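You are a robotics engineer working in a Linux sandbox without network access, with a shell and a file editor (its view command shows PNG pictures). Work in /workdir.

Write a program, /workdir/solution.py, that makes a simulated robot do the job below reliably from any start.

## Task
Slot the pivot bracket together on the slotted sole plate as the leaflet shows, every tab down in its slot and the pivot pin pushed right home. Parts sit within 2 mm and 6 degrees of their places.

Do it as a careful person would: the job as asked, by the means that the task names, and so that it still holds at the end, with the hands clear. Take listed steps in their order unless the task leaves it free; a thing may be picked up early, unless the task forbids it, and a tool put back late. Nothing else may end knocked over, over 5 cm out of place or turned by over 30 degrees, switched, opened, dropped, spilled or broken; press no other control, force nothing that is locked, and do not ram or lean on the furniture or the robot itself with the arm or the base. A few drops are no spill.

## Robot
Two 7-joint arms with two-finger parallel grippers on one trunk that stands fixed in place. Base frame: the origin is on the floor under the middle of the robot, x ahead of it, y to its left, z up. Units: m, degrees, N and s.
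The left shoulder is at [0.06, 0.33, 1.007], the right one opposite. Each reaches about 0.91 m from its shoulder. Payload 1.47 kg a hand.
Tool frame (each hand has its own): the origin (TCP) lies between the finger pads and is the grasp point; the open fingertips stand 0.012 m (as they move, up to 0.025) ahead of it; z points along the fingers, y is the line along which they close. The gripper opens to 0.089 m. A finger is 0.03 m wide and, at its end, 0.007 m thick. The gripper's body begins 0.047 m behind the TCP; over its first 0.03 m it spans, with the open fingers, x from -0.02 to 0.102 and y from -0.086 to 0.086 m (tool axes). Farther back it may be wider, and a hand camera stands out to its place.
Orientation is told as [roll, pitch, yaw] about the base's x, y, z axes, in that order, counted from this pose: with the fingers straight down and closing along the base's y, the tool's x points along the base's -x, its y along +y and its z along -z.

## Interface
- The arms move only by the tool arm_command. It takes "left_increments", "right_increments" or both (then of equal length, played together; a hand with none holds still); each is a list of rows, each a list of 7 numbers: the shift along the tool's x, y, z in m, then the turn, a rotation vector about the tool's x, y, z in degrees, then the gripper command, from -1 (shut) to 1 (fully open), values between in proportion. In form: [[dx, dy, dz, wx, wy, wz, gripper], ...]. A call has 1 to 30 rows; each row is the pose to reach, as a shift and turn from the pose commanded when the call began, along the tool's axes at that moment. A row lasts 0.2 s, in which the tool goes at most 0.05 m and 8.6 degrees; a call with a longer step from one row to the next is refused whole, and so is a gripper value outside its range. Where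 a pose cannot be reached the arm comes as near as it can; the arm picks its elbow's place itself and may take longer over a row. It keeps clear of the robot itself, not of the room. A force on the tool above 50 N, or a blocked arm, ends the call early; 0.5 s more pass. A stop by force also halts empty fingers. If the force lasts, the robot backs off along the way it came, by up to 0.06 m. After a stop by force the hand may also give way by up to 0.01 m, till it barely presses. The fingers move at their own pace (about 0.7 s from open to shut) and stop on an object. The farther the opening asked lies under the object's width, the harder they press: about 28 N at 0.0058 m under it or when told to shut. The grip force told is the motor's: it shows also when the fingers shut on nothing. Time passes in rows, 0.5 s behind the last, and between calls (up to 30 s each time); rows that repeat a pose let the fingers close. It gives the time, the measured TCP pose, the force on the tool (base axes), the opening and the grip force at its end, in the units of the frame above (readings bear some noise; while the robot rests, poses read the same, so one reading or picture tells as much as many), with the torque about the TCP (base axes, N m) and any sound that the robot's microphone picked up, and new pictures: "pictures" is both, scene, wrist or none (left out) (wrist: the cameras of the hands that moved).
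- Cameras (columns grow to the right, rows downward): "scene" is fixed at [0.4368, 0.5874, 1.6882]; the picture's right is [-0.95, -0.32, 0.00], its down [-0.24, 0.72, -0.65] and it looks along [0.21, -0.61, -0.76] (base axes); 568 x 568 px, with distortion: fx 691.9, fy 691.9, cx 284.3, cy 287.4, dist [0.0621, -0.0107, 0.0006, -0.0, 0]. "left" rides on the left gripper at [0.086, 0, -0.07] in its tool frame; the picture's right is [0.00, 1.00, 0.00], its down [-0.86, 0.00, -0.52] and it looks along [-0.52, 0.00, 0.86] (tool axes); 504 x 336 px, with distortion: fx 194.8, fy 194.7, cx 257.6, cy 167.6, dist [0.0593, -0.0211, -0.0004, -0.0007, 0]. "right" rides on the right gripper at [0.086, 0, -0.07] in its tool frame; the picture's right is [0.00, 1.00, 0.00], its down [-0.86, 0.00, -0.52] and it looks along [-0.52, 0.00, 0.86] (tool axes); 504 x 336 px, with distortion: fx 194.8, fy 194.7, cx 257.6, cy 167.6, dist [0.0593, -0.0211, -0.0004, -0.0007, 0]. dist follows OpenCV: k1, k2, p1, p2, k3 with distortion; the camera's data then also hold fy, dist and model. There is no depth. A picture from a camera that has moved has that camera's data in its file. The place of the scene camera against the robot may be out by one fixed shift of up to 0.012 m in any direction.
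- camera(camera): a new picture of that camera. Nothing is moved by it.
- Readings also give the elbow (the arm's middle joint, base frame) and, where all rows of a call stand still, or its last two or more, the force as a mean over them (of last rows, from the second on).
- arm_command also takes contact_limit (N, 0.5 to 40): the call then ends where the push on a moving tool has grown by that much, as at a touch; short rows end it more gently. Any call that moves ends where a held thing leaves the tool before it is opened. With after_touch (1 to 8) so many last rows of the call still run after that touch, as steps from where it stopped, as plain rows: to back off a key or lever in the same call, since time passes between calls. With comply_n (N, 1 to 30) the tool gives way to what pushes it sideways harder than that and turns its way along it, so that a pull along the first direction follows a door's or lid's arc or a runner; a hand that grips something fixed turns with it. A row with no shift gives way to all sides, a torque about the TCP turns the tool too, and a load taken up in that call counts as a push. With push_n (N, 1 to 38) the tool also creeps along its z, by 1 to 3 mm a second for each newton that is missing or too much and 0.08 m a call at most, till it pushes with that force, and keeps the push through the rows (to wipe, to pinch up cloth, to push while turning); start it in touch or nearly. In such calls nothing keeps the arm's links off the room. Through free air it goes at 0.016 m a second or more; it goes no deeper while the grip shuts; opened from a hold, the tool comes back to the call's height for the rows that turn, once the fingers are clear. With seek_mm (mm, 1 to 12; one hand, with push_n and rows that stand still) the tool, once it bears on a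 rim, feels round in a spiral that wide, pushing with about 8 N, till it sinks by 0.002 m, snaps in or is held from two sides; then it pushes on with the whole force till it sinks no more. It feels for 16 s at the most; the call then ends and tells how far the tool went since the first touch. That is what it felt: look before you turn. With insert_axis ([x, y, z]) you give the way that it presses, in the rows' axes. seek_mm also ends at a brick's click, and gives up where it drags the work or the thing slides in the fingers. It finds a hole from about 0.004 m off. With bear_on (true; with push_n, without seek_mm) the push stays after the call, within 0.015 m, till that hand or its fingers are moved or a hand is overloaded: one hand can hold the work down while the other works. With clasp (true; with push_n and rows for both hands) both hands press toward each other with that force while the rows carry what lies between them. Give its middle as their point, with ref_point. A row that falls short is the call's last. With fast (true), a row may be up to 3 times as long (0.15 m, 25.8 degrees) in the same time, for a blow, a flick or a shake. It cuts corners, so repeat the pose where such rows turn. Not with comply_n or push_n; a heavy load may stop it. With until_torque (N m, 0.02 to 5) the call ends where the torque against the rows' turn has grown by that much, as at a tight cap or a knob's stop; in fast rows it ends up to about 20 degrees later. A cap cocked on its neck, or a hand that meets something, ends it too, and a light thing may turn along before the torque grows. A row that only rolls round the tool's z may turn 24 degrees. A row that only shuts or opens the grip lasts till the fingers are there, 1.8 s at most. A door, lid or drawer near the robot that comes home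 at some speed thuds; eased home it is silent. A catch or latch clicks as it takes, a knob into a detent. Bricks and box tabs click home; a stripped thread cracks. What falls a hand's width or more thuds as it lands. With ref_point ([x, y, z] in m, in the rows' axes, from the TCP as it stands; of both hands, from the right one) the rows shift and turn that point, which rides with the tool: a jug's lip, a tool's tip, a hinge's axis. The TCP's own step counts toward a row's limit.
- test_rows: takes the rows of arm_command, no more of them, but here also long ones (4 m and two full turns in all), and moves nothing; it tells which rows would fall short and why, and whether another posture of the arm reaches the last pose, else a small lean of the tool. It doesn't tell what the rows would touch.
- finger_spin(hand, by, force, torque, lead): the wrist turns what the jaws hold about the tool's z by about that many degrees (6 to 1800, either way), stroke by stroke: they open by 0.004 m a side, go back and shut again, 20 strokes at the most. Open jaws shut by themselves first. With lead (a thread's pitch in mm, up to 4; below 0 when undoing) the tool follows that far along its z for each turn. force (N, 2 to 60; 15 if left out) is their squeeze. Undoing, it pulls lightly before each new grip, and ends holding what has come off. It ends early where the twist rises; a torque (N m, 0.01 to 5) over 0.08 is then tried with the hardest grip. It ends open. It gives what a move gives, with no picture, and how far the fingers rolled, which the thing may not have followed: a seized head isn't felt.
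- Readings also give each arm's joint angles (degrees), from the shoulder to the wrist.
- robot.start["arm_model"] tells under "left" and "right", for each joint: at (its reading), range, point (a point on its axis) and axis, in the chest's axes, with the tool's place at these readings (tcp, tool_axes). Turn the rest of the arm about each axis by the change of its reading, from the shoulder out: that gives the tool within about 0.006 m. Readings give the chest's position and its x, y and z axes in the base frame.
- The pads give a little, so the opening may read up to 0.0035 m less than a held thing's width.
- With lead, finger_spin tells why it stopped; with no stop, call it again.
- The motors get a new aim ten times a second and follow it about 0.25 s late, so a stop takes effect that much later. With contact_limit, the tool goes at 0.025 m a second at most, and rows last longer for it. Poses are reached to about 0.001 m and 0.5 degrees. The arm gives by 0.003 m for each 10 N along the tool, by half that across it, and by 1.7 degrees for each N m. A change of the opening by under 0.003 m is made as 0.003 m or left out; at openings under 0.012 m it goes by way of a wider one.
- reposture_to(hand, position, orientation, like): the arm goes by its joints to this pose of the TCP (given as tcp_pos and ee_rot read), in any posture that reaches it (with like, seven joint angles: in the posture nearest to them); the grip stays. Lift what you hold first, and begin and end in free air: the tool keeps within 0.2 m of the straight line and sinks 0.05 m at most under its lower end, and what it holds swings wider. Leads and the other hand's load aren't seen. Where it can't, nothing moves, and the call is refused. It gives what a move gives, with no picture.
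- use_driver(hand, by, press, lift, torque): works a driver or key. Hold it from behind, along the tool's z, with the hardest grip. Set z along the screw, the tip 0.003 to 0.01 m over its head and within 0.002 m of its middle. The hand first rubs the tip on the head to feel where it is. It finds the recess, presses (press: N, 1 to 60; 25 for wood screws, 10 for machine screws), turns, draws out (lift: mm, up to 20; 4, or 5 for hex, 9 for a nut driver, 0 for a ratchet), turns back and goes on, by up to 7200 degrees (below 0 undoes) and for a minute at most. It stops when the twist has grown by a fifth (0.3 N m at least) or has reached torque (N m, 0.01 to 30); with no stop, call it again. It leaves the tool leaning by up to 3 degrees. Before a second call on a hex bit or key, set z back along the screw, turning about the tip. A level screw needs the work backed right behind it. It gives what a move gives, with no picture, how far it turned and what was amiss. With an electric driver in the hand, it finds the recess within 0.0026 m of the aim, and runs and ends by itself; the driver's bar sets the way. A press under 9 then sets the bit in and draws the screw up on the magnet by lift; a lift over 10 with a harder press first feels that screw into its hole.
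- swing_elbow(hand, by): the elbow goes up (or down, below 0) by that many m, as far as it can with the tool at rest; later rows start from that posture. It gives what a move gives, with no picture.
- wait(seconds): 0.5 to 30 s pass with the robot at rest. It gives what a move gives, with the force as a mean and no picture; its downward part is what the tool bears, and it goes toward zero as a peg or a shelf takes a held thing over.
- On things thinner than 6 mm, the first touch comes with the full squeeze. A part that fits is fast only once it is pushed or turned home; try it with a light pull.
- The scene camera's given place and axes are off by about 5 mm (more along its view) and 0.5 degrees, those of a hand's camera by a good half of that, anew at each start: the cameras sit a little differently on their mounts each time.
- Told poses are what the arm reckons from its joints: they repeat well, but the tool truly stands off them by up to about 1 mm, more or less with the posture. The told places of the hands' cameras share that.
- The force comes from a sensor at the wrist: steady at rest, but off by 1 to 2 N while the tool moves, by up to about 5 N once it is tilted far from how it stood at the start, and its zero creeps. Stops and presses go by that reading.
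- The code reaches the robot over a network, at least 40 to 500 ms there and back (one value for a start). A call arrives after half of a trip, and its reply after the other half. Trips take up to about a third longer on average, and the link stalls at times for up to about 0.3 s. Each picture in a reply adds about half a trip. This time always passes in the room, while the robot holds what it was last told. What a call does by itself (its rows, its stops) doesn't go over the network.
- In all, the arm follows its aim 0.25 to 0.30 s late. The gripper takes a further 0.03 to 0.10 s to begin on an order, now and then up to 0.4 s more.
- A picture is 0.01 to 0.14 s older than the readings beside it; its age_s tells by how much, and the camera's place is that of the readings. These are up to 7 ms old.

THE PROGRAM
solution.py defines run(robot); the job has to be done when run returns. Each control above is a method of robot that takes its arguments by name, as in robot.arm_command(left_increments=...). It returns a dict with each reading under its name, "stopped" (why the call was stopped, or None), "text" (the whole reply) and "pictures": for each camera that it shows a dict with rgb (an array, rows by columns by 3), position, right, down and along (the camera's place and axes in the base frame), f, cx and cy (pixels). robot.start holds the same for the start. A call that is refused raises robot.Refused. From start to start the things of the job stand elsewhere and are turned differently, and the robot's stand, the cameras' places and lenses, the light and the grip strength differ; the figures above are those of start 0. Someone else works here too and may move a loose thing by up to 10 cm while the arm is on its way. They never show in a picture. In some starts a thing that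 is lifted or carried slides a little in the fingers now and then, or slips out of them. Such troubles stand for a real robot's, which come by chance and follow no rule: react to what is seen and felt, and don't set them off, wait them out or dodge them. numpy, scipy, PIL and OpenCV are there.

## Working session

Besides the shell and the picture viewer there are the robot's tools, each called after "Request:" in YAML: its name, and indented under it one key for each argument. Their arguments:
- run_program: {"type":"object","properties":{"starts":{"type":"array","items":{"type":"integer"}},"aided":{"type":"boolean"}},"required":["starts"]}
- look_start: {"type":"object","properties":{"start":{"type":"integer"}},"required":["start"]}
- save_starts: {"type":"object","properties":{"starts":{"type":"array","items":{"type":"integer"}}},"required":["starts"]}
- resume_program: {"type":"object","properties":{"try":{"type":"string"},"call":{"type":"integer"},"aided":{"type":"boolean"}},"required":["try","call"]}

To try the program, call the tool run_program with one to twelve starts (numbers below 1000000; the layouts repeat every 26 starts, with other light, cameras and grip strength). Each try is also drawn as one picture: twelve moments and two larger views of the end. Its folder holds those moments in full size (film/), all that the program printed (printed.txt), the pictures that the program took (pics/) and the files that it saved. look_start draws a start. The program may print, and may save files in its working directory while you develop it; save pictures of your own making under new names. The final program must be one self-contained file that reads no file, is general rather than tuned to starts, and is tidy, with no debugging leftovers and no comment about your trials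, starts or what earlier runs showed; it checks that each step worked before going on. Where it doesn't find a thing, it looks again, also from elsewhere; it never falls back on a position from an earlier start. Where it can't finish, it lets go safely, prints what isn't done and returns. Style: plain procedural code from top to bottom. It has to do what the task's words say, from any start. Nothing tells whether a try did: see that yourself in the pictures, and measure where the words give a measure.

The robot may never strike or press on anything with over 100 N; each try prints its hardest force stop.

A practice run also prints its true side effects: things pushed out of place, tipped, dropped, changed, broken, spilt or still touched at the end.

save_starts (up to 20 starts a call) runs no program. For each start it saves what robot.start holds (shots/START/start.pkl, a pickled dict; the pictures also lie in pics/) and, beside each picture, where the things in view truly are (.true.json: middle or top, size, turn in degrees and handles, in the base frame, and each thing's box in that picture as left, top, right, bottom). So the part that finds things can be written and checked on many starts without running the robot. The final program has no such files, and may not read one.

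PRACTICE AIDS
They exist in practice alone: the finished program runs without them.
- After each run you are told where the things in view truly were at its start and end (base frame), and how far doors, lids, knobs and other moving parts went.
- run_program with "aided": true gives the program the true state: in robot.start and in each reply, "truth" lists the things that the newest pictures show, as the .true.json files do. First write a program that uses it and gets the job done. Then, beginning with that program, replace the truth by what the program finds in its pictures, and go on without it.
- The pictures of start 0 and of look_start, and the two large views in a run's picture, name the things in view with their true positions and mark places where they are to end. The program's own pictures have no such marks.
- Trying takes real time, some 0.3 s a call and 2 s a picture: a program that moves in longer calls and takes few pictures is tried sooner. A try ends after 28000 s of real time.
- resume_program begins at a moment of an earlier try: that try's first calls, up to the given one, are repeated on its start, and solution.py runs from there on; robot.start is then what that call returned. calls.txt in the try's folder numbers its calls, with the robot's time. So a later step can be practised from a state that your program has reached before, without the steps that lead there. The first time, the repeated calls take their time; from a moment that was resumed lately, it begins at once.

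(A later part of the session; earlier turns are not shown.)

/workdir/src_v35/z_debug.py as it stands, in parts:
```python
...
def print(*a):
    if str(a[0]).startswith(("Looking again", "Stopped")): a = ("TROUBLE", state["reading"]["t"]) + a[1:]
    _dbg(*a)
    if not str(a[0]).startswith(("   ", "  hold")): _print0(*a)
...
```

```bash
cd /workdir; cat src/h_plate.py src/y_main.py src/z_debug.py
```

```text
# ---------------------------------------------------------------- drawing the plate within reach

PLATE_RIM = np.array([(x, y, z) for x in range(-110, 111, 10) for y in range(-70, 71, 10) for z in (-3, 14)
                      if abs(x) == 110 or abs(y) == 70]) * MM
FINGER_CORNER = DOWN @ turn(Y, 40) @ shift(0.015, 0, -finger_tip(0))


def pick_options(part):
    """(cost, hand, hold) for each way in which an arm reaches the part, easiest first."""
    name = part["name"]
    options = [(hold["cost"] + min(arm_cost(hand, [pose @ hold["tool"], raised(pose, LIFTS[name]) @ hold["tool"]])
                                   for pose in twins(name, part["pose"])), hand, hold["tool"])
               for hand in HANDS for hold in usual_holds(name)]
    return sorted((option for option in options if option[0] < np.inf), key=lambda option: option[0])


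def building_cost(sole, options):
    """How hard the arms would find it to fill the seats of a plate that lies so."""
    total = 0
    for name, parts in options.items():
        costs = np.full((len(parts), len(SEATS[name])), 50.0)
        for row, col in np.ndindex(costs.shape):
            for cost, hand, hold in parts[row]:
                for pose in twins(name, sole @ SEATS[name][col]) if cost < costs[row, col] else ():
                    tools = [pose @ hold, before_seat(name, pose, STANDOFFS[name]) @ hold]
                    costs[row, col] = min(costs[row, col], cost + 1.5 * arm_cost(hand, tools))
        total += costs[linear_sum_assignment(costs)].sum()
    return total


def in_the_way(route, point):
    """Whether a boss at this point would be touched by the plate."""
    return any(np.linalg.norm(np.maximum(np.abs(carry(inverse(pose), point)[:2]) - (0.11, 0.07), 0)) < 0.019 for pose in route)


def plate_routes():
    """Ways to slide the plate toward the robot, as lists of poses, the best first; staying put is one of them."""
    start, yaw = sole_pose()[:3, 3], heading(sole_pose())
    bosses = things_named("boss")
    fixed = others_than(*bosses, *things_named("sole"))
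    options = {name: [pick_options(part) for part in things_named(name)] for name in NEEDED if name != "boss"}
    routes = []
    for dx, dy, swing_by in itertools.product(np.arange(0, 0.6 - start[0], -0.02), np.arange(-0.03, 0.07, 0.03), (0, 20, -20)):
        route = [flat_pose(start[0] + dx * s, start[1] + dy * s, start[2], yaw + swing_by * s) for s in np.linspace(0, 1, 7)]
        effort = np.hypot(dx, dy) / 0.08 + abs(swing_by) / 40
        if effort > 0.01:
            rooms = [distances(carry(pose, PLATE_RIM), fixed, 0.03).min() for pose in route[::2]]
            if min(rooms) < min(0.012, rooms[0] - 0.001) or rooms[-1] < 0.02 or carry(route[-1], PLATE_RIM)[:, 0].min() < 0.51:
                continue
            effort += 0.5 + 0.7 * sum(in_the_way(route, boss["pose"][:3, 3]) for boss in bosses)
        routes.append((effort + building_cost(route[-1], options), route))
    return [route for _, route in sorted(routes, key=lambda entry: entry[0])]


def finger_paths(route):
    """Poses for both hands that draw the plate along the route by two of its corner holes, or None."""
    things = others_than(*things_named("sole"), *things_named("boss"))
    choices = {hand: [] for hand in HANDS}
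    for hand, seat in itertools.product(HANDS, SEATS["boss"]):
        holes = [(pose @ seat)[:3, 3] for pose in route]
        tools = [flat_pose(*hole, bearing(hand, hole)) @ FINGER_CORNER for hole in holes]
        if max(stretch(hand, tool) for tool in tools) < LONGEST_REACH - 0.02:
            choices[hand].append((3 * holes[0][0] + max(room_cost(raised(tool, 0.002), 0, things) for tool in tools[::3]), tools))
    points = hand_points(0)[::3]
    for left, right in sorted(itertools.product(*choices.values()), key=lambda pair: pair[0][0] + pair[1][0]):
        pairs = list(zip(left[1], right[1]))[::3]
        if left[0] + right[0] < np.inf and all(
                a[1, 3] - b[1, 3] > 0.07 and cKDTree(carry(a, points)).query(carry(b, points))[0].min() > 0.035 for a, b in pairs):
            return {"left": left[1], "right": right[1]}
    return None


def slide_plate(route, paths):
    park(*HANDS)
    for hand in HANDS:
        state["opening"][hand] = 0
        travel(hand, raised(paths[hand][0], 0.015))
        for _ in range(2):
            follow(hand, [raised(paths[hand][0], -0.009)], contact_limit=4)
            if tool_pose(hand)[2, 3] < paths[hand][0][2, 3] - 0.0012:
                break
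        else:
            raise RuntimeError("a fingertip did not find its hole in the sole plate")
    offsets = {hand: shift(tool_pose(hand)[:3, 3] - paths[hand][0][:3, 3] - 0.004 * Z) for hand in HANDS}
    stopped = send({hand: [offsets[hand] @ between(a, b, share) for a, b in zip(tools, tools[1:]) for share in (0.25, 0.5, 0.75, 1)]
                    for hand, tools in paths.items()})
    behind = np.mean([tool_pose(hand)[:2, 3] - (offsets[hand] @ paths[hand][-1])[:2, 3] for hand in HANDS], 0)
    put_sole(shift(*behind, 0) @ route[-1])
    send({hand: [raised(tool_pose(hand), up) for up in (0.01, 0.025, 0.05)] for hand in HANDS})
    if stopped:
        raise RuntimeError("the sole plate stuck")


def clearing_way(boss, route):
    """A way to stand a boss where the plate will not sweep, or None."""
    return fetching_way(boss, lambda spot: not any(in_the_way(route, spot + 0.012 * way) for way in (X, -X, Y, -Y)))


def bring_plate_near():
    """One step toward having the plate where the arms can build on it. It is slid while bare, as it may jolt."""
    for route in plate_routes()[:12]:
        if np.allclose(route[0], route[-1]):
            break
        paths = finger_paths(route)
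        ways = [clearing_way(boss, route) for boss in things_named("boss") if paths and in_the_way(route, boss["pose"][:3, 3])]
        if paths and all(ways):
            if ways:
                return carry_out(ways[0])
            slide_plate(route, paths)
            state["work_in_doubt"] = True
            break
    state["plate_near"] = True


# ---------------------------------------------------------------- the job

def still_to_do():
    """The names of the parts that are not seated yet, one for each part, in the leaflet's order."""
    return [name for name, count in NEEDED.items()
            for _ in range(count - sum(part["seat"] is not None for part in things_named(name)))]


def put_back(hand):
    """Lifts the held part clear and sets it down where it came from, or else on a free spot."""
    move(hand, [within_reach(hand, raised(tool_pose(hand), 0.03))], step=0.01)
    measure_hold(hand, side_views(hand))
    part, in_hand = state["held"][hand]
    hold = dict(tool=inverse(in_hand), width=finger_gap(hand))
    cost, goal = best_pick(hand, part, hold, [part["pose"]])
    spots = free_spots(part)
    if cost == np.inf and spots:
        goal = best_pick(hand, part, hold, [resting(part["name"], spot, held_pose(hand)) for spot in spots])[1]
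    set_down(hand, goal, 0.005)
    lose(part)


def free_hands():
    """After a mishap: notes where a part was lost, draws the fingers clear and puts back what is still held."""
    for hand in list(filter(has_lost_hold, state["held"])):
        state["held"][hand][0]["pose"] = held_pose(hand)
        del state["held"][hand]
    for hand in HANDS:
        if (hand not in state["held"] or len(state["held"]) == 2) and tool_pose(hand)[2, 3] < state["bench"] + 0.22:
            if finger_gap(hand) > 0.002:
                let_go(hand)
            else:
                follow(hand, [within_reach(hand, backed_off(tool_pose(hand), 0.045))], step=0.015)
    for hand in list(state["held"]):
        park(other_hand(hand))
        put_back(hand)
    park(*HANDS)


def way_for_bosses():
    """The next move with a boss: stand one up, fetch one that cannot be seated from where it is, or seat one."""
    bosses = loose("boss")
    upright = [boss for boss in bosses if tilt_of(boss["pose"]) < 1]
    for boss in bosses:
        way = standing_way(boss) if tilt_of(boss["pose"]) >= 1 else None
        if way:
            return way
    goals = [goal for goal in (sole_pose() @ seat for seat in free_seats("boss")) if is_open("boss", goal)]
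    ways = shared_ways(upright, goals)
    for boss in upright:
        if not boss.get("fetched") and not any(way and way["part"] is boss for way in ways):
            boss["fetched"] = True
            way = fetching_way(boss)
            if way:
                return way
    return easiest(ways)


def way_for(name):
    """The next move with a rib, the deck, a cheek or the pin; one that lies astray comes first."""
    goals = [goal for goal in (sole_pose() @ seat for seat in free_seats(name)) if is_open(name, goal)]
    for part in loose(name):
        if part["astray"] and goals:
            return easiest(ways_to(part, goals)) or relay_way(part, goals)
    return easiest(shared_ways(loose(name), goals)) or easiest(relay_way(part, goals) for part in loose(name) if goals)


def next_step():
    """Does the next thing toward the finished bracket; False where there is no way to go on."""
    to_do = still_to_do()
    if not state["plate_near"] and all(tilt_of(boss["pose"]) < 1 for boss in loose("boss")):
        bring_plate_near()
        return True
    way = way_for_bosses() if to_do[0] == "boss" else way_for(to_do[0])
    for part in state["things"]:
        if not way and to_do[0] == "boss" != part["name"] and part["astray"] and part["seat"] is None:
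            way = way_for(part["name"])
    if way:
        carry_out(way)
        state["work_in_doubt"] |= not still_to_do()
    return bool(way)


def find_lost(names):
    return all(find_again(part) for name in names for part in things_named(name) if not part["known"])


def doubt_places():
    """Where the next parts cannot be handled they may have been seen wrongly, so each is sought once more."""
    parts = [part for part in loose(still_to_do()[0]) if not part.get("doubted")]
    for part in parts:
        part.update(known=False, doubted=True)
    return bool(parts)


def build():
    """Seats one part after the other. After a mishap it frees the hands, looks again and goes on."""
    mishaps = handled = 0
    for _ in range(60):
        try:
            if handled < mishaps:
                free_hands()
                handled = mishaps
            if not find_lost(list(NEEDED)[1:]):
                return
            if state["work_in_doubt"]:
                check_work()
            if not find_lost(NEEDED) or not still_to_do() or not next_step() and not doubt_places():
                return
        except (RuntimeError, state["robot"].Refused) as trouble:
            print("Looking again:", trouble)
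            mishaps, state["work_in_doubt"] = mishaps + 1, True
            if mishaps > 10:
                return


def withdraw(hand):
    """Lowers what the hand may still hold until it is borne, lets go and takes the arm home."""
    if hand in state["held"] and not has_lost_hold(hand):
        follow(hand, [raised(tool_pose(hand), -0.15)], contact_limit=4)
    if hand in state["held"] or tool_pose(hand)[2, 3] < state["bench"] + 0.05:
        let_go(hand)
    park(hand)


def run(robot):
    begin(robot)
    for step in (survey, build):
        try:
            step()
        except (RuntimeError, robot.Refused) as trouble:
            print("Stopped:", trouble)
            break
    for hand in HANDS:
        try:
            withdraw(hand)
        except (RuntimeError, robot.Refused) as trouble:
            print("The %s arm did not get home: %s" % (hand, trouble))
    print("Not seated: " + ", ".join(still_to_do()) if still_to_do() else "The bracket is together.")

# ---- development only
import pickle as _pk, time as _tm
_LOG = []
_send0, _look0 = send, look
_print0 = print
_F = []
def _dbg(*a):
    if not _F: _F.append(open("log.txt", "w"))
    _print0(*a, file=_F[0], flush=True)
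def print(*a):
    if str(a[0]).startswith(("Looking again", "Stopped")): a = ("TROUBLE", state["reading"]["t"]) + a[1:]
    _dbg(*a)
    if not str(a[0]).startswith(("   ", "  hold")): _print0(*a)
def six(a, b):
    return np.round(untwist(inverse(a) @ b) / [MM, MM, MM, DEG, DEG, DEG], 2)
np.set_printoptions(suppress=True, linewidth=200)
def send(paths, aim=None, **o):
    try: r = _send0(paths, aim, **o)
    except RuntimeError:
        _dbg("      LOST", state["reading"]["t"], state["reading"]["stopped"], state["reading"].get("heard"), [(p["name"], np.round(held_pose(h)[:3, 3], 3)) for h, (p, q) in state["held"].items()]); raise
    R = state["reading"]
    for h, p in paths.items() if aim is None or r else ():
        e = (tool_pose(h)[:3, 3] - p[-1][:3, 3]) * 1e3
        _dbg("      %6.1f %s n%d %s e%s a%.1f F%s T%s w%.1f q7 %d el%.2f s%.3f q6 %d %s %s %s" % (R["t"], h[0], len(p), np.round(p[-1][:3, 3], 3), np.round(e, 1), apart(tool_pose(h), p[-1])[1], R[h + "_force"], R[h + "_torque"], R[h + "_gripper_width"] * 1e3,
              R[h + "_joint angles"][6], R[h + "_elbow"][1], stretch(h, p[-1]), R[h + "_joint angles"][5], "pred %d %.2f" % (lambda b, e: (b, e[1]))(*wrist_and_elbow(h, within_reach(h, p[-1]))), {k: v for k, v in o.items() if k in ("contact_limit", "push_n", "seek_mm", "comply_n")} or "", (r or "")[:150]))
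    for k in R:
        if not k.startswith(("left_", "right_", "chest")) and k not in ("t", "text", "stopped", "pictures", "truth") and "joints allow" not in k + str(R[k]) and "so far" not in k: _dbg("         >>", k, str(R[k])[:300])
    return r
def look(hand):
    v = _look0(hand)
    d = {k: v[k] for k in ("pose", "tool", "hand", "f", "c", "dist")}
    d.update(rgb=v["rgb"].astype(np.uint8), t=state["reading"]["t"], gap=finger_gap(hand), bench=state["bench"], things=[dict(t, **{"in hand": any(t is p for p, _ in state["held"].values())}) for t in state["things"]],
             opening=dict(state["opening"]), held={h: (p["name"], q) for h, (p, q) in state["held"].items()}, truth=_TRUTH[0],
             extra={k: (dict(state[k]) if k == "grip" else state[k]) for k in ("grip", "far_fence", "side_fence", "plate_near")})
    _dbg("      look #%d %s" % (len(_LOG), hand)); _LOG.append(0)
    with open("views.pkl", "ab") as f: _pk.dump(d, f)
    return v
_TRUTH = [None]
_begin0 = begin
def begin(robot):
    _begin0(robot)
    cam = robot.camera
    def camera(**k):
        r = cam(**k); _TRUTH[0] = r.get("truth"); return r
    try: robot.camera = camera
    except Exception as e: _dbg("no wrap", e)
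_send1 = send
def send(paths, aim=None, **o):
    before = {h: (state["reading"][h + "_joint angles"], tool_pose(h)) for h in paths}
    r = _send1(paths, aim, **o)
    if aim is None:
        with open("moves.pkl", "ab") as f:
            for h, p in paths.items(): _pk.dump(dict(hand=h, q0=before[h][0], t0=before[h][1], poses=p, q1=state["reading"][h + "_joint angles"], t1=tool_pose(h), elbow=state["reading"][h + "_elbow"], stopped=r, t=state["reading"]["t"]), f)
    return r
```

```bash
cd /workdir; cat src/e_find.py src/e_search.py
```

```text
# ---------------------------------------------------------------- finding the kit

BENCH_AREA = ((0.5, 0.92), (-0.58, 0.42))
LEVEL = (4, 4, 1, 0, 0, 3)
ANY_WAY = (4, 4, 4, 8, 8, 8)


def things_named(name):
    return [thing for thing in state["things"] if thing["name"] == name]


def loose(name):
    return [part for part in things_named(name) if part["seat"] is None]


def middle_of(thing):
    return carry(thing["pose"], MIDDLES[thing["name"]])


def add_thing(name, pose):
    """Notes a thing. It is not `known` while it is held or lost, and `astray` once it had to be found again."""
    state["things"].append(dict(name=name, pose=pose, seat=None, known=True, astray=False))
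    return state["things"][-1]


def put_sole(pose):
    """Notes where the sole plate is, and with it the parts that are seated on it."""
    for thing in state["things"]:
        if thing["name"] == "sole":
            thing["pose"] = pose
        elif thing["seat"] is not None:
            thing["pose"] = pose @ thing["seat"]


def sole_pose():
    return things_named("sole")[0]["pose"]


def gaze(hand, point, distance, spin=0, out=0, aside=0):
    """A tool pose from which the camera sees the point clear of the fingers."""
    sight = MOUNT[:3, 3] + distance * unit([-0.33, 0, 0.94])
    for more in range(0, 50, 2):
        pose = tool_at(hand, point, spin, outward(hand, point, out + more, aside)) @ shift(-sight)
        if stretch(hand, pose) < LONGEST_REACH - 0.01:
            break
    return pose


def look_from(hand, pose):
    """A picture from this pose, or from above it where it is not well over all that may stand on the bench."""
    travel(hand, within_reach(hand, raised(pose, max(0, state["bench"] + 0.16 - pose[2, 3]))))
    return look(hand)


def overview(spin=0):
    """Pictures of the whole bench."""
    views = []
    for hand, spots in (("left", [(0.6, 0.3), (0.8, 0.28), (0.8, 0.08), (0.6, 0.05)]),
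                        ("right", [(0.6, -0.32), (0.8, -0.33), (0.8, -0.13), (0.62, -0.1)])):
        park(other_hand(hand))
        state["opening"][hand] = FULL_OPENING
        views += [look_from(hand, gaze(hand, (x, y, state["bench"]), 0.27, spin, 15 + abs(spin) / 3)) for x, y in spots]
    return views


def close_views(point, count=6):
    """Pictures of a spot from near by and from sides as different as the arms have room for."""
    things, points, options = others_than(), hand_points(FULL_OPENING)[::3], []
    for hand, distance, out, aside, spin in itertools.product(HANDS, (0.21, 0.27), (0, 20, 40), (0, 30, -30), (0, 60, -60, 120, -120)):
        tool = gaze(hand, point, distance, spin, out, aside)
        cost, placed, sight = arm_cost(hand, [tool]), carry(tool, points), unit(point - (tool @ MOUNT)[:3, 3])
        if (cost < 2.5 and sight[2] < -0.7 and placed[:, 2].min() > state["bench"] + 0.075
                and fence_room(placed) > 0.03 and clearance(placed, things, 0.04) > 0.035):
            options.append(dict(hand=hand, tool=tool, spin=spin, sight=sight, cost=cost / 12 + 3 * distance))
    if not options:
        return close_views(point + 0.03 * unit(sole_pose()[:3, 3] - point) + 0.005 * Z, count)
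    chosen = []
    for _ in range(min(count, len(options))):
        chosen.append(min(options, key=lambda option: option["cost"] - min(
            [np.linalg.norm(option["sight"] - other["sight"]) for other in chosen], default=-option["sight"][2])))
    views = []
    for option in sorted(chosen, key=lambda option: (option["hand"], option["spin"])):
        park(other_hand(option["hand"]))
        state["opening"][option["hand"]] = FULL_OPENING
        travel(option["hand"], option["tool"])
        views.append(look(option["hand"]))
    return views


def best_fit(shape, poses, views, slack=LEVEL, others=(), reaches=(4, 2.5, 1.5)):
    fits = [fit(shape, pose, views, slack, reaches, others) for pose in poses]
    return max(fits, key=lambda found: found["match"] * min(1, found["count"] / 60))


def calibrate(views, sole):
    """Finds how the hand cameras sit on their mounts, and the sole plate's pose, from views of that plate."""
    sightings = []
    for view in views:
        found = fit(SHAPES["sole"], sole, [view], (8, 8, 8, 1, 1, 2), (9, 6, 4, 2.5, 1.5, 1.2))
        if found["match"] > 0.5 and found["count"] > 200:
            spread = 3 * np.linalg.inv(found["information"]) + np.diag([0.35 * MM] * 3 + [0.06 * DEG] * 3) ** 2
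            sightings.append((view, inverse(view["pose"]) @ found["pose"], np.linalg.cholesky(np.linalg.inv(spread)).T))
    if any(sum(view["hand"] == hand for view, _, _ in sightings) < 4 for hand in HANDS):
        return None

    def unpack(x):
        mounts = {"left": MOUNT @ twist(x[:6]), "right": MOUNT @ twist(x[6:12])}
        return mounts, flat_pose(*(sole[:3, 3] + x[12:15]), heading(sole) + x[15] / DEG)

    def misfit(x):
        mounts, plate = unpack(x)
        rows = [weight @ untwist(inverse(plate) @ view["tool"] @ mounts[view["hand"]] @ seen)
                for view, seen, weight in sightings]
        return np.concatenate(rows + [x[:12] / np.tile([3 * MM] * 3 + [0.4 * DEG] * 3, 2)])

    state["mount"], plate = unpack(least_squares(misfit, np.zeros(16), loss="soft_l1", f_scale=2, x_scale=1e-3).x)
    for view in views:
        view["pose"] = view["tool"] @ state["mount"][view["hand"]]
    return plate


def find_level(name, views):
    """Finds a rack with its parts, the deck, the pin or the sole plate; None if it is not to be seen."""
    shape = SHAPES[name] + [body for part, place in WITH_IT.get(name, ()) if part in NEEDED for body in moved(SHAPES[part], place)]
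    others, height = others_than(*things_named(name)), state["bench"] + STANDS[name]
    if name == "pin":    # it is so plain that any tube resembles it, so each strip of the bench has its own candidates
        strips = np.linspace(*BENCH_AREA[1], 4)
        poses = [pose for ys in zip(strips, strips[1:]) for pose in search(PIN_PLAN, views, height, (BENCH_AREA[0], ys), 360, 5)]
    else:
        poses = search(SHAPES[name], views, height, BENCH_AREA, 180, 4)
    if name in ("pin", "rib rack"):
        middle = shift(-0.022 if name == "pin" else 0, 0, 0)
        poses += [pose @ middle @ turn(Z, 180) @ inverse(middle) for pose in poses]
    poses = [pose for pose in poses if all(np.linalg.norm(pose[:2, 3] - other[:2, 3]) > 0.04 for _, other in others)]
    found = best_fit(shape, poses, views, others=others) if poses else None
    return found["pose"] if found and found["match"] > 0.4 else None


def brass_share(view, pose, others):
    """How much of a boss at this pose the view shows as brass; None where it shows too little of it."""
    if "brass" not in view:
        view["brass"] = cv2.dilate(brass(view).astype(np.uint8), np.ones((3, 3), np.uint8))
    points = carry(pose, [(x * MM, y * MM, z * MM) for x, y in arc(0, 0, 10) for z in (3, 8, 13)])
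    pixels, shown = project(view, points)
    at = np.clip(np.round(pixels).astype(int), 0, np.array(view["free"].shape[::-1]) - 1)
    shown &= view["free"][at[:, 1], at[:, 0]] & ~hidden(view["pose"][:3, 3], points, others)
    return view["brass"][at[shown, 1], at[shown, 0]].mean() if shown.mean() > 0.5 else None


def find_bosses(views, others):
    """Poses of the bosses that stand on the bench, surest first."""
    level = state["bench"] + STANDS["boss"]
    spots = []
    for view in views:
        blobs = cv2.morphologyEx(brass(view).astype(np.uint8), cv2.MORPH_CLOSE, np.ones((5, 5), np.uint8))
        _, _, stats, middles = cv2.connectedComponentsWithStats(blobs)
        for spot, area in zip(on_level(view, middles, level + 0.008)[1:], stats[1:, cv2.CC_STAT_AREA]):
            size = np.sqrt(area) * np.linalg.norm(spot - view["pose"][:3, 3]) / view["f"][0]
            if 0.008 < size < 0.06 and all(low - 0.02 < v < high for v, (low, high) in zip(spot, BENCH_AREA)):
                spots.append(spot)
    found = []
    for spot in spots:
        if any(np.linalg.norm(spot[:2] - pose[:2, 3]) < 0.012 and merit > 0.35 for merit, pose in found):
            continue
        starts = [flat_pose(spot[0] + dx, spot[1] + dy, level, 0) for dx, dy in ((0, 0), (4e-3, 0), (-4e-3, 0), (0, 4e-3), (0, -4e-3))]
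        near = sorted((view for view in views if brass_share(view, starts[0], others) is not None),
                      key=lambda view: np.linalg.norm(view["pose"][:3, 3] - spot))[:5]
        if near:
            best = best_fit(SHAPES["boss"], starts, near, (6, 6, 0.5, 0, 0, 0), others)
            shares = [brass_share(view, best["pose"], others) or 0 for view in near]
            found.append((best["match"] * min(1, 1.5 * np.median(shares)), best["pose"]))
    poses = []
    for merit, pose in sorted(found, key=lambda entry: -entry[0]):
        if merit > 0.25 and all(apart(pose, other)[0] > 0.02 for other in poses):
            poses.append(pose)
    return poses


def find_or_look_again(name, views):
    """The level pose of a thing; as long as it is not seen, pictures from elsewhere are added to the views."""
    for spin in (0, -45, 45):
        if spin:
            views += overview(spin)
        pose = find_level(name, views)
        if pose is not None:
            return pose
    raise RuntimeError("the %s is not to be seen" % name)


def survey():
    """Looks the bench over, calibrates the hand cameras on the sole plate and notes where everything is."""
    for hand in HANDS:
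        go_by_joints(hand, home_pose(hand))
    views = overview()
    for distance in (0.22, 0.19, 0.25):
        sole = find_or_look_again("sole", views)
        for hand in HANDS[::-1]:
            park(other_hand(hand))
            views += [look_from(hand, gaze(hand, sole[:3, 3], distance, *way))
                      for way in ((-85, 10, -15), (-30, 35, 15), (30, 0, -20), (85, 10, 15))]
        sole = calibrate(views, sole)
        if sole is not None:
            break
    else:
        raise RuntimeError("the cameras could not be set up on the sole plate")
    state.update(bench=sole[2, 3] - STANDS["sole"], things=[])
    add_thing("sole", sole)
    for name in ("rib rack", "deck", "cheek rack", "pin"):
        pose = levelled(find_or_look_again(name, views), state["bench"] + STANDS[name])
        add_thing(name, pose)
        for other, place in WITH_IT[name]:
            add_thing(other, pose @ place)
    for pose in find_bosses(views, others_than())[:NEEDED["boss"]]:
        add_thing("boss", levelled(pose, state["bench"] + STANDS["boss"]))
    state["side_fence"] = min(thing["pose"][1, 3] - (0.19 if thing["name"] == "deck" else 0.07) for thing in state["things"])
    state["far_fence"] = max(state["far_fence"], *(thing["pose"][0, 3] + 0.03 for thing in state["things"]))
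    while len(things_named("boss")) < NEEDED["boss"]:
        add_thing("boss", sole)["known"] = False


# ---------------------------------------------------------------- finding again what has fallen or been moved

def free_seats(name):
    taken = [part["seat"] for part in things_named(name) if part["seat"] is not None]
    return [seat for seat in SEATS[name] if all(apart(seat, other)[0] > 0.01 for other in taken)]


def is_on_plate(point):
    return bool(np.all(np.abs(carry(inverse(sole_pose()), point)[:2]) < (0.12, 0.08)))


def lose(part):
    part.update(known=False, seat=None)


def note_pose(part, pose):
    """Notes where a lost part was found, and whether that is in one of its seats."""
    name = part["name"]
    part.update(pose=pose, known=True, astray=True)
    for seat in [twin for seat in free_seats(name) for twin in twins(name, seat)]:
        distance, angle = apart(sole_pose() @ seat, pose)
        if distance < 0.0022 and angle < (10 if name == "boss" else 4):
            part.update(pose=sole_pose() @ seat, seat=seat)


def fit_work(views):
    """The pose in which close views show the sole plate with all that is seated on it."""
    built = [thing for thing in state["things"] if thing["name"] == "sole" or thing["seat"] is not None]
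    shape = [body for thing in built for body in moved(SHAPES[thing["name"]], inverse(sole_pose()) @ thing["pose"])]
    others = others_than(*built) + [(SHAPES[part["name"]], held_pose(hand)) for hand, (part, _) in state["held"].items()]
    found = fit(shape, sole_pose(), views, (6, 6, 1, 0.1, 0.1, 3), (5, 3, 2, 1.5, 1.2), others)
    print("   sole fit", round(found["match"], 2), found["count"], six(sole_pose(), found["pose"]))  # DBG
    if found["match"] < 0.4:
        raise RuntimeError("the sole plate is not where it was")
    return found["pose"]


def check_work():
    """Looks at the work from all round: notes where the plate lies, and which parts have left their seats."""
    sole = things_named("sole")[0]
    views = close_views(sole["pose"][:3, 3] + 0.01 * Z)
    found = fit(SHAPES["sole"], sole["pose"], views, (10, 10, 0.3, 0, 0, 5), (9, 6, 4, 2.5, 1.5), others_than(sole))
    pose = found["pose"] if found["match"] > 0.4 else find_or_look_again("sole", overview())
    put_sole(levelled(min(twins("sole", pose), key=lambda twin: apart(twin, sole["pose"])[1]), sole["pose"][2, 3]))
    seated = [part for name in NEEDED for part in things_named(name) if part["seat"] is not None]
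    for part in seated:
        found = fit(SHAPES[part["name"]], part["pose"], views, (2, 2, 2, 1, 1, 1), (3, 2, 1.5), others_than(part))
        print("   still", part["name"], round(found["match"], 2), found["count"], six(part["pose"], found["pose"]))  # DBG
        off = (found["pose"] - part["pose"])[:3, 3]
        in_place = found["match"] > 0.42 and np.linalg.norm(off) < 0.0032 and off[2] < 0.002
        if part["name"] in ("boss", seated[-1]["name"]) and found["count"] > 40 and not in_place:
            lose(part)
    state["work_in_doubt"] = False


def boss_pose(views, point):
    """How the boss near this point lies, or None where there is none."""
    others, floors = others_than(), np.array([state["bench"]] + [sole_pose()[2, 3]] * is_on_plate(point))
    starts = [resting_boss(np.r_[point[:2], floor], yaw, tilt)
              for floor in floors for tilt in BOSS_TILTS for yaw in range(0, 360, 30 if tilt % 180 else 360)]
    found = best_fit(SHAPES["boss"], starts, views, ANY_WAY, others, (6, 4, 2.5, 1.5, 1.2))
    pose = found["pose"]
    print("  boss seen", np.round(pose[:3, 3], 3), round(tilt_of(pose)), round(found["match"], 2), found["count"])  # DBG
    if found["match"] < 0.45:
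        return None
    tilt = min(BOSS_TILTS, key=lambda usual: abs(usual - tilt_of(pose)))
    tilt = tilt if abs(tilt - tilt_of(pose)) < 9 else tilt_of(pose)
    yaw, middle = np.arctan2(pose[1, 2], pose[0, 2]) / DEG, carry(pose, MIDDLES["boss"])
    lowest = middle[2] - carry(resting_boss(np.zeros(3), 0, tilt), MIDDLES["boss"])[2]
    floor = floors[np.abs(floors - lowest).argmin()]
    return resting_boss(np.r_[middle[:2], floor if abs(floor - lowest) < 0.003 else lowest], yaw, tilt)


def find_boss_again(boss):
    """Where a lost boss lies: first it is sought round its last place, then all over the bench."""
    def is_new(pose):
        return pose is not None and all(apart(pose, other["pose"])[0] > 0.015 for other in things_named("boss") if other["known"])

    last = middle_of(boss)
    for spin in (None, 0, -45, 45):
        views = close_views(last) if spin is None else overview(spin)
        poses = find_bosses(views, [other for other in others_than() if other[0] is not SHAPES["boss"]])
        for pose in filter(is_new, poses):
            point = carry(pose, MIDDLES["boss"])
            near = spin is None and np.linalg.norm(point - last) < 0.05
            pose = boss_pose(views if near else close_views(point), point)
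            if is_new(pose):
                return pose
    return None


def part_pose(part, views, spot):
    """The best fit of a lost rib, deck, cheek or pin to these views of a spot, however it lies; or None."""
    name, others, bench = part["name"], others_than(), state["bench"]
    points, tangents = edge_cloud(views, np.r_[spot[:2] - 0.16, bench - 0.004], np.r_[spot[:2] + 0.16, bench + 0.125])
    new = ((points[:, 2] > bench + 0.0025) & (distances(points, others, 0.003) > 0.0025) & (points[:, 1] < BENCH_AREA[1][1])
           & (points[:, 0] < state["far_fence"] + 0.05 + 0.55 * (points[:, 2] - bench)))
    starts = [part["pose"]]
    if new.sum() > 50:
        starts += cloud_poses(SHAPES[name] + PIN_PLAN * (name == "pin"), points[new], tangents[new], bench)
    centre, fits = shift((outline(name).min(0) + outline(name).max(0)) / 2), []
    for _ in range(2):
        fits += [fit(SHAPES[name], pose, views, (6, 6, 6, 10, 10, 10), (5, 3, 2, 1.5, 1.2), others) for pose in starts]
        fits = sorted((found for found in fits if found["count"] > 30 * len(views) and all(
            np.linalg.norm(carry(found["pose"], MIDDLES[name]) - middle_of(other)) > 0.006
            for other in things_named(name) if other["known"])), key=lambda found: -found["match"])
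        starts = [found["pose"] @ centre @ change @ inverse(centre) for found in fits[:2]
                  for change in (turn(X, 180), turn(Z, 180), *(shift(0.004 * way) for way in (X, -X, Y, -Y, Z, -Z)))]
    print("  part seen", name, np.round(spot[:2], 2), len(views), new.sum(), [round(float(f["match"]), 2) for f in fits[:8]], fits and (fits[0]["count"], np.round(carry(fits[0]["pose"], MIDDLES[name]), 3), round(tilt_of(fits[0]["pose"]))))  # DBG
    return fits[0] if fits else None


def right_way_up(name, pose):
    """The deck is the same on both faces, and the pin all round."""
    if name == "deck" and pose[2, 2] < 0:
        return pose @ shift(2 * MIDDLES[name]) @ turn(X, 180)
    if name == "pin":
        return pose @ turn(X, np.arctan2(-pose[2, 1], pose[2, 2]) / DEG)
    return pose


def find_part_again(part):
    """Where a lost part lies: first it is sought round its last place, then all over the bench."""
    last, level = middle_of(part), state["bench"] + 0.015
    spots = [np.array([x, y, level]) for x in (0.6, 0.78) for y in np.arange(state["side_fence"] + 0.12, 0.36, 0.2)]
    for spot in [np.r_[last[:2], level]] + sorted(spots, key=lambda spot: np.linalg.norm(spot - last)):
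        found = part_pose(part, close_views(spot), spot)
        if found and found["match"] > 0.4:
            middle = carry(found["pose"], MIDDLES[part["name"]])
            if found["match"] < 0.55 or np.linalg.norm(middle - spot) > 0.07:
                found = part_pose(dict(part, pose=found["pose"]), close_views(middle, 8), middle)
            if found and found["match"] > 0.47:
                return right_way_up(part["name"], found["pose"])
    return None


def find_again(part):
    """Looks for a lost part and notes where it lies; whether it was found."""
    pose = find_boss_again(part) if part["name"] == "boss" else find_part_again(part)
    if pose is not None:
        note_pose(part, pose)
    return pose is not None
```

```bash
cd /workdir; grep -n "== long rib" runs/037_start122/log.txt | head -3; sed -n 255,300p runs/037_start122/log.txt | cut -c1-210
```

```text
266:   == long rib left [0.71  0.195 0.751] lean 0 w 0.005 cost 1.2 to [ 0.622 -0.016  0.746]
      feel 0 [-0.5 -0.7 13.7  0.   0.2 -0.1] [-0.1  0.3  0.1] [-0.03 -0.02 -0.01]
      feel 0 [ 0.3  0.4 11.6 -0.4 -0.4  0.3] [-0.1  0.4  0.2] [-0.05 -0.02 -0.02]
      feel 0 [ 0.5  0.2  9.2  0.2 -0.3 -0.2] [-0.  -0.1  0.1] [ 0.03 -0.01  0.  ]
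      feel 0 [-0.1 -0.   6.   0.   0.2 -0.1] [-0.2  0.1  0.1] [ 0.02 -0.03 -0.  ]
      feel 0 [-0.1  0.5  3.1  0.   0.2 -0.1] [-0.1  0.5  0. ] [-0.01 -0.02 -0.  ]
      feel 0 [-0.3  0.6  0.9  0.2  0.1  0.4] [0.2 2.1 0.6] [ 0.04 -0.03 -0.02]
   in boss right 0 [-0.29  0.57  0.9   0.2   0.1   0.42]
       512.0 r n2 [ 0.692 -0.11   0.779] e[ 0.5 -1.1 -0.7] a0.2 F[0.1, 0.1, 0.2] T[0.0, 0.02, 0.01] w36.0 q7 7 el-0.26 s0.554 q6 39 pred 39 -0.25  
       513.9 r n4 [ 0.693 -0.111  0.823] e[-0.6  0.2  0.5] a0.1 F[0.0, 0.0, 0.1] T[0.02, 0.0, 0.01] w36.0 q7 7 el-0.26 s0.556 q6 44 pred 44 -0.25  
      look #53 right
   seat fit boss 0.77 81 [ 0.26  0.07  0.14 -0.06  0.46 -0.  ] [np.float64(0.6), np.float64(0.48), np.float64(0.86), None]
   == long rib left [0.71  0.195 0.751] lean 0 w 0.005 cost 1.2 to [ 0.622 -0.016  0.746]
       516.8 r n4 [ 0.692 -0.111  0.95 ] e[-0.2 -0.4  0.8] a0.1 F[0.0, 0.1, 0.3] T[0.01, 0.0, 0.01] w36.0 q7 6 el-0.27 s0.580 q6 60 pred 61 -0.26  
       523.8 l n17 [0.71  0.195 0.84 ] e[-0.3 -0.  -0. ] a0.4 F[0.1, -0.7, 0.8] T[0.08, 0.0, 0.0] w88.3 q7 -73 el0.30 s0.593 q6 63 pred 63 0.28  
      look #54 left
   part fit long rib 0.8 223 [-0.72 -0.41 -0.52  0.    0.   -0.11]
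       526.4 l n2 [0.709 0.195 0.84 ] e[-0.2  0.1 -0.2] a0.1 F[0.0, -0.7, 0.6] T[0.08, 0.0, 0.0] w17.3 q7 -73 el0.30 s0.594 q6 63 pred 63 0.28  
       527.6 l n1 [0.709 0.196 0.825] e[ 0.9 -0.2  1. ] a0.3 F[0.2, -0.5, 0.8] T[0.07, 0.02, -0.01] w17.3 q7 -73 el0.30 s0.590 q6 61 pred 61 0.28  
       530.1 l n2 [0.709 0.196 0.79 ] e[-0.5  0.4 -0.6] a0.4 F[-0.3, -0.6, 0.6] T[0.09, -0.05, 0.0] w17.3 q7 -73 el0.30 s0.588 q6 56 pred 57 0.28 {'contact_limit': 6} 
       531.9 l n2 [0.709 0.196 0.79 ] e[ 0.4 -0.3  0. ] a0.1 F[1.8, -0.7, 0.4] T[0.08, -0.09, 0.08] w4.8 q7 -73 el0.30 s0.586 q6 56 pred 56 0.28  
   carry heights [7, 19] goal -11 via [0.719 0.155]
       537.4 l n4 [0.709 0.196 0.823] e[-0.9 -0.1 -0.8] a0.2 F[-0.1, -0.8, -2.0] T[0.09, -0.02, 0.0] w4.8 q7 -74 el0.30 s0.588 q6 60 pred 60 0.28  
       539.0 l n3 [0.719 0.155 0.823] e[0.5 0.4 0.7] a0.1 F[-0.1, -0.6, -1.7] T[0.08, -0.03, 0.0] w4.8 q7 -71 el0.28 s0.607 q6 64 pred 63 0.26  
       540.5 l n2 [0.719 0.155 0.835] e[-0.6 -0.3 -0.3] a0.2 F[0.1, -0.7, -1.9] T[0.09, 0.01, 0.0] w4.8 q7 -71 el0.28 s0.609 q6 65 pred 65 0.26  
       544.1 l n13 [ 0.622 -0.016  0.835] e[ 0.9 -0.4 -0.4] a0.4 F[0.2, -0.9, -1.8] T[0.11, 0.03, -0.01] w4.8 q7 -53 el0.22 s0.588 q6 61 pred 61 0.20  
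       545.8 l n3 [ 0.622 -0.016  0.805] e[ 0.3 -0.1  0.9] a0.4 F[0.5, -1.1, -1.5] T[0.13, 0.06, -0.01] w4.8 q7 -53 el0.22 s0.585 q6 59 pred 58 0.20  
      look #55 left
   held fit long rib 0.88 133 [-0.47 -0.72 -0.18  0.2  -0.03 -0.12]
   sole fit 0.79 391 [0.69 0.34 0.78 0.04 0.1  0.1 ]
      feel 0 [ 0.8 -0.3 20.9 -0.3  0.  -0.3] [0. 0. 0.] [0. 0. 0.]
      feel 0 [-0.5 -0.1 17.  -0.4  0.1 -0.3] [ 0.  -0.3 -0.5] [ 0.05  0.02 -0.  ]
      feel 0 [ 0.6 -0.9 13.4  0.3  0.   0.1] [-0.2 -0.7 -0.2] [ 0.12 -0.03  0.01]
      feel 0 [-0.2  0.6 10.1  0.3 -0.1  0.2] [-0.5 -0.4 -0.4] [ 0.08 -0.07  0.01]
      feel 0 [ 0.4  0.2  6.6 -0.1 -0.3  0.2] [-0.3 -0.8 -0.1] [ 0.12 -0.04  0.  ]
      feel 0 [ 0.3  0.3  5.1 -0.3  0.  -0.3] [ 0.3 -0.3  2.6] [ 0.11  0.05 -0.01]
      feel 0 [-1.7  0.7  1.9  0.1  0.2  0.2] [ 4.6  5.6 -2.2] [ 0.27 -0.12  0.17]
         >> heard thud
      feel 0 [-0.8  1.7  0.1 -0.   0.8  0.1] [-1.4  0.7  3.1] [0.08 0.21 0.09]
         >> heard thud, thud, thud
      feel 1 [-0.4  1.6 -0.1 -0.1  0.9  0.1] [-3.1 -0.1  3.9] [0.1  0.23 0.1 ]
      feel 2 [-0.3  1.6 -0.1  0.1  0.5 -0. ] [-0.6  0.3  3.9] [0.08 0.42 0.26]
      feel 3 [-0.3  1.7 -0.1  0.1  0.5 -0. ] [-0.4 -0.5  5.9] [0.1  0.4  0.24]
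   in long rib left 0 [-0.35  1.75 -0.2   0.1   0.5   0.09]
       561.0 l n2 [ 0.624 -0.015  0.784] e[-0.5  0.  -0.4] a0.1 F[0.0, -0.8, 0.6] T[0.09, 0.0, -0.01] w16.8 q7 -52 el0.22 s0.586 q6 56 pred 56 0.20  
       562.5 l n3 [ 0.623 -0.015  0.829] e[ 0.5 -0.   0.6] a0.1 F[-0.4, -0.9, 0.8] T[0.11, -0.05, -0.01] w16.8 q7 -53 el0.22 s0.589 q6 61 pred 61 0.20  
      look #56 left
```

```bash
cd /workdir; cat src/b_shapes.py
```

```text
# ---------------------------------------------------------------- shapes of the kit
# A solid is an outline (mm) drawn out along a third axis; a shape is a list of solids.

LYING = np.eye(3)
STANDING = np.array([X, Z, -Y]).T
END_ON = np.array([Y, Z, X]).T
CELL = 0.25


def arc(x, y, radius, start=0, end=360):
    steps = max(3, int(abs(end - start) / 15))
    angles = np.linspace(start, end, steps + 1)[:steps + (end - start != 360)] * DEG
    return list(zip(x + radius * np.cos(angles), y + radius * np.sin(angles)))


def oblong(x, y, length, width, corner=0):
    a, b = length / 2 - corner, width / 2 - corner
    corners = [(x + a, y + b), (x - a, y + b), (x - a, y - b), (x + a, y - b)]
    if not corner:
        return corners
    return [p for k, c in enumerate(corners) for p in arc(*c, corner, 90 * k, 90 * k + 90)]


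def mirrored(half):
    return half + [(-u, v) for u, v in half[::-1]]


def solid(loops, low, high, axes=LYING, round_=None, faces=(0, 1)):
    """Samples a solid's edges and draws its section, for fitting, sight lines and clearances."""
    loops = [np.array(loop, float) for loop in loops]
    points, tangents = [], []
    for loop in loops:
        steps = np.roll(loop, -1, 0) - loop
        ways = unit(steps)
        for start, step, way, before in zip(loop, steps, ways, np.roll(ways, 1, 0)):
            length = np.linalg.norm(step)
            sharp = way @ before < 0.8
            if sharp and high - low > 3:
                for share in (0.3, 0.5, 0.7):
                    points.append([*start, low + share * (high - low)])
                    tangents.append(Z)
            if sharp and length < 3:
                continue
            count = max(1, round(length / (2.5 if length < 40 else 4)))
            for share, face in itertools.product((np.arange(count) + 0.5) / count, faces):
                points.append([*(start + share * step), (low, high)[face]])
                tangents.append([*way, 0])
    corner = loops[0].min(0) - 1
    size = np.ceil((loops[0].max(0) + 1 - corner) / CELL).astype(int)
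    section = np.zeros(size[::-1], np.uint8)
    for k, loop in enumerate(loops):
        cv2.fillPoly(section, [np.round((loop - corner) / CELL * 16).astype(np.int32)], int(k == 0), shift=4)
    return dict(place=frame(axes), corner=corner, section=cv2.erode(section, np.ones((3, 3), np.uint8)) > 0,
                distance=cv2.distanceTransform(1 - section, cv2.DIST_L2, 5) * CELL,
                low=np.r_[loops[0].min(0), low], high=np.r_[loops[0].max(0), high], round=round_,
                points=np.array(points) @ axes.T * MM, tangents=np.array(tangents) @ axes.T)


def cylinder(radius, low, high, axes=LYING, bore=0, faces=(0, 1)):
    loops = [arc(0, 0, radius)] + ([arc(0, 0, bore)] if bore else [])
    return solid(loops, low, high, axes, radius, faces)


def block(x, y, z):
    """A box from its three ranges (mm)."""
    return solid([oblong(np.mean(x), np.mean(y), x[1] - x[0], y[1] - y[0])], *z, faces=(1,))


def moved(shape, pose):
    return [dict(body, place=pose @ body["place"], points=carry(pose, body["points"]),
                 tangents=body["tangents"] @ pose[:3, :3].T) for body in shape]


def at_mm(x, y, z, yaw=0):
    return flat_pose(x * MM, y * MM, z * MM, yaw)


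FOUR = [(1, 1), (-1, 1), (-1, -1), (1, -1)]
CHEEK_SLOTS = [oblong(20 * s, 0, 5.5, 30.5) for s in (1, -1)]
SHAPES = {
    "sole": [solid([oblong(0, 0, 220, 140, 6)] + CHEEK_SLOTS
                   + [arc(92 * a, 52 * b, 7.8) for a, b in FOUR]
                   + [oblong(36 * a, 22 * b, 20.5, 5.5) for a, b in FOUR]
                   + [oblong(60 * a, 44 * b, 5.5, 16.5) for a, b in FOUR], -6, 0, faces=(1,))],
    "boss": [cylinder(12, 0, 15, bore=4.5), cylinder(7.5, -5, 0, faces=(0,))],
    "long rib": [solid([mirrored([(26, 0), (26, -3.5), (27.5, -5), (44.5, -5), (46, -3.5), (46, 0), (80, 0),
                                  (80, 40), (64.3, 40), (62.8, 38.5), (62.8, 19.7), (57.2, 19.7),
                                  (57.2, 38.5), (55.7, 40), (48, 40), (48, 43.5), (46.5, 45), (33.5, 45),
                                  (32, 43.5), (32, 40)])], -2.5, 2.5, STANDING)],
    "cross rib": [solid([mirrored([(17.7, 0), (19.2, 1.5), (19.2, 20.3), (24.8, 20.3), (24.8, 1.5), (26.3, 0),
                                   (36, 0), (36, -3.5), (37.5, -5), (50.5, -5), (52, -3.5), (52, 0), (58, 0),
                                   (58, 10), (32, 40)])], -2.5, 2.5, STANDING)],
    "deck": [solid([oblong(0, 0, 150, 60, 4)] + CHEEK_SLOTS
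                   + [oblong(40 * a, 22 * b, 16.5, 5.5) for a, b in FOUR], 0, 6)],
    "cheek": [solid([[(-26, 0), (-15, 0), (-15, -48.5), (-13.5, -50), (13.5, -50), (15, -48.5), (15, 0), (26, 0)]
                     + arc(0, 30, 26, 0, 180), arc(0, 30, 8.4)], -2.5, 2.5, STANDING)],
    "pin": [cylinder(8, -65, 0, END_ON, faces=(0,)), cylinder(12, 0, 23.5, END_ON)],
    "rib rack": [block((-65, 65), y, (0, 20)) for y in ((-95, -78), (-72, -28), (-22, 22), (28, 72), (78, 95))],
    "cheek rack": [block((-75, 75), y, (0, 28)) for y in ((-22, -3), (3, 22))],
    "deck stand": [block((-60, 60), (-17, 17), (-22, 0))],
    "pin cradle": [block(x, y, (-24, 2)) for x in ((-62, -54), (-12, -4)) for y in ((-13, -9), (9, 13))],
}
PIN_PLAN = [solid([[(-66, -8), (0, -8), (0, -12), (24, -12), (24, 12), (0, 12), (0, 8), (-66, 8)]], -1, 0, faces=(1,))]

# Height of each thing's origin over the bench as it is laid out, and what belongs with it there.
STANDS = {"sole": 0.006, "boss": 0.005, "deck": 0.022, "pin": 0.024, "rib rack": 0, "cheek rack": 0}
WITH_IT = {"rib rack": [("cross rib", at_mm(0, -75, 11)), ("cross rib", at_mm(0, -25, 11)),
                        ("long rib", at_mm(0, 25, 11)), ("long rib", at_mm(0, 75, 11))],
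           "cheek rack": [("cheek", at_mm(-43, 0, 56)), ("cheek", at_mm(43, 0, 56))],
           "deck": [("deck stand", at_mm(0, 0, 0))], "pin": [("pin cradle", at_mm(0, 0, 0))]}

# Where the parts go, in the frame of the sole plate's top face, in the leaflet's order.
SEATS = {"boss": [at_mm(92 * a, 52 * b, 0) for a, b in FOUR],
         "long rib": [at_mm(0, 22, 0), at_mm(0, -22, 0)],
         "cross rib": [at_mm(60, 0, 0, 90), at_mm(-60, 0, 0, 90)],
         "deck": [at_mm(0, 0, 40)],
         "cheek": [at_mm(20, 0, 46, 90), at_mm(-20, 0, 46, 90)],
         "pin": [at_mm(22.5, 0, 76), at_mm(-22.5, 0, 76, 180)]}
NEEDED = {"boss": 4, "long rib": 2, "cross rib": 2, "deck": 1, "cheek": 2, "pin": 1}
# Each part's centre of mass in its own frame.
MIDDLES = {name: np.array(point) * MM for name, point in (
    ("sole", (0, 0, -3)), ("boss", (0, 0, 7.5)), ("long rib", (0, 0, 19)), ("cross rib", (0, 0, 18)),
    ("deck", (0, 0, 3)), ("cheek", (0, 0, 6)), ("pin", (-13, 0, 0)))}
# A boss comes to rest upright, on the edges of spigot and flange, on its side or upside down.
BOSS_TILTS = np.array([0, 42, 90, 180])


def outline(name):
    return np.vstack([body["points"] for body in SHAPES[name]])


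def twins(name, pose):
    """The poses in which the part is just the same."""
    return [pose @ turn(Z, yaw) for yaw in range(0, 360, {"boss": 15, "pin": 360}.get(name, 180))]


def resting(name, spot, attitude):
    """The pose of a part that is turned like the attitude and rests on this spot."""
    pose = frame(attitude[:3, :3]) @ shift(-MIDDLES[name])
    return shift(spot - carry(pose, outline(name))[:, 2].min() * Z) @ pose


def resting_boss(spot, yaw, tilt):
    """The pose of a boss that rests on this spot with its top tilted toward the yaw."""
    return resting("boss", spot, turn(Z, yaw) @ turn(Y, tilt))
```

```bash
cd /workdir; grep -n "comply_n" *.py src_v24/*.py | grep -v "^solution\|z_debug" | cut -c1-200 | head; grep -l "comply_n" runs/*/log.txt runs/*/printed.txt runs/*/calls.txt 2>/dev/null | head; ls runs | tail -30; sed -n 1,12p runs/037_start122/calls.txt | cut -c1-250
```

```text
033_start21
034_start10
035_start16
035_start17
035_start20
035_start22
035_start23
035_start24
035_start25
035_start28
035_start45
035_start8
036_start104
036_start105
036_start107
036_start108
036_start109
036_start110
036_start111
036_start113
036_start114
036_start115
037_start116
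037_start117
037_start118
037_start119
037_start122
037_start125
037_start130
037_start131
1 3.6 s reposture_to
2 8.1 s reposture_to
3 10.5 s arm_command
4 10.9 s camera
5 13.9 s arm_command
6 14.2 s camera
7 17.2 s arm_command
8 17.6 s camera
9 20.6 s arm_command
10 21.1 s camera
11 22.5 s arm_command
12 25.0 s reposture_to
```

```bash
cd /workdir; cat > q.py <<'E'
import re,glob,numpy as np
seqs=[]
for f in sorted(glob.glob('runs/03[2-7]_*/log.txt')):
    cur=[];name=None
    for l in open(f):
        m=re.match(r'\s+== (\D+?) (left|right)',l)
        if m: name=m.group(1)
        if l.strip().startswith('feel'):
            v=[float(x) for x in re.findall(r'-?\d+\.?\d*',l)]
            cur.append(v+[0])
        elif '>> heard' in l and cur:
            cur[-1][-1]=l.count('thud')
        elif '>>' in l: pass
        else:
            if cur: seqs.append((f,name,np.array(cur)))
            cur=[]
print(len(seqs))
import collections
for name in ("boss","long rib","cross rib","deck","cheek","pin"):
    S=[s for f,n,s in seqs if n==name]
    mx=np.array([np.hypot(s[:,7],s[:,8]).max() for s in S])
    print(name,len(S),'steps',np.mean([len(s) for s in S]).round(1),'max lateral pct',np.percentile(mx,[50,75,90,97,100]).round(1),'thud',[(f[5:17],round(np.hypot(s[:,7],s[:,8]).max(),1)) for f,n,s in seqs if n==name and s[:,-1].any()])
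# noise model in free air
A=[];B=[]
for f,n,s in seqs:
    free=(s[:,0]==0)&(np.linalg.norm(s[:,7:10],axis=1)<1.0)
    for k in range(2,len(s)-1):
        if free[k-2:k+2].all():
            for a in (1,2):
                e=lambda j:np.clip(-0.7*s[j,a]*(abs(s[j,a])>0.25),-.75,.75)
                A.append([s[k+1,a]-s[k,a]-e(k), s[k,a]-s[k-1,a]-e(k-1), s[k-1,a]-s[k-2,a]-e(k-2), e(k), s[k+1,a]])
A=np.array(A);print(len(A),A.std(0).round(2));print(np.corrcoef(A.T).round(2))
print(np.percentile(abs(A[:,0]),[50,90,99,100]), np.percentile(abs(A[:,4]),[50,90,99,100]))
E
python3 q.py
```

```text
444
boss 214 steps 6.6 max lateral pct [1.  1.5 2.1 2.7 7.6] thud []
long rib 73 steps 9.5 max lateral pct [2.2 2.7 3.1 3.6 7.2] thud [('037_start122', np.float64(7.2))]
cross rib 61 steps 28.8 max lateral pct [2.4 3.2 3.7 4.3 4.7] thud []
deck 25 steps 8.6 max lateral pct [1.2 2.  2.1 2.3 2.4] thud []
cheek 51 steps 22.6 max lateral pct [1.7 2.1 2.5 2.8 3.4] thud []
pin 20 steps 32.6 max lateral pct [1.6 1.9 2.1 2.1 2.1] thud []
4340 [0.39 0.4  0.41 0.24 0.35]
[[ 1.   -0.44  0.04  0.45  0.93]
 [-0.44  1.   -0.46 -0.9  -0.15]
 [ 0.04 -0.46  1.    0.18 -0.01]
 [ 0.45 -0.9   0.18  1.    0.19]
 [ 0.93 -0.15 -0.01  0.19  1.  ]]
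[0.21 0.62 1.09 1.59] [0.2 0.6 1.  1.5]
```

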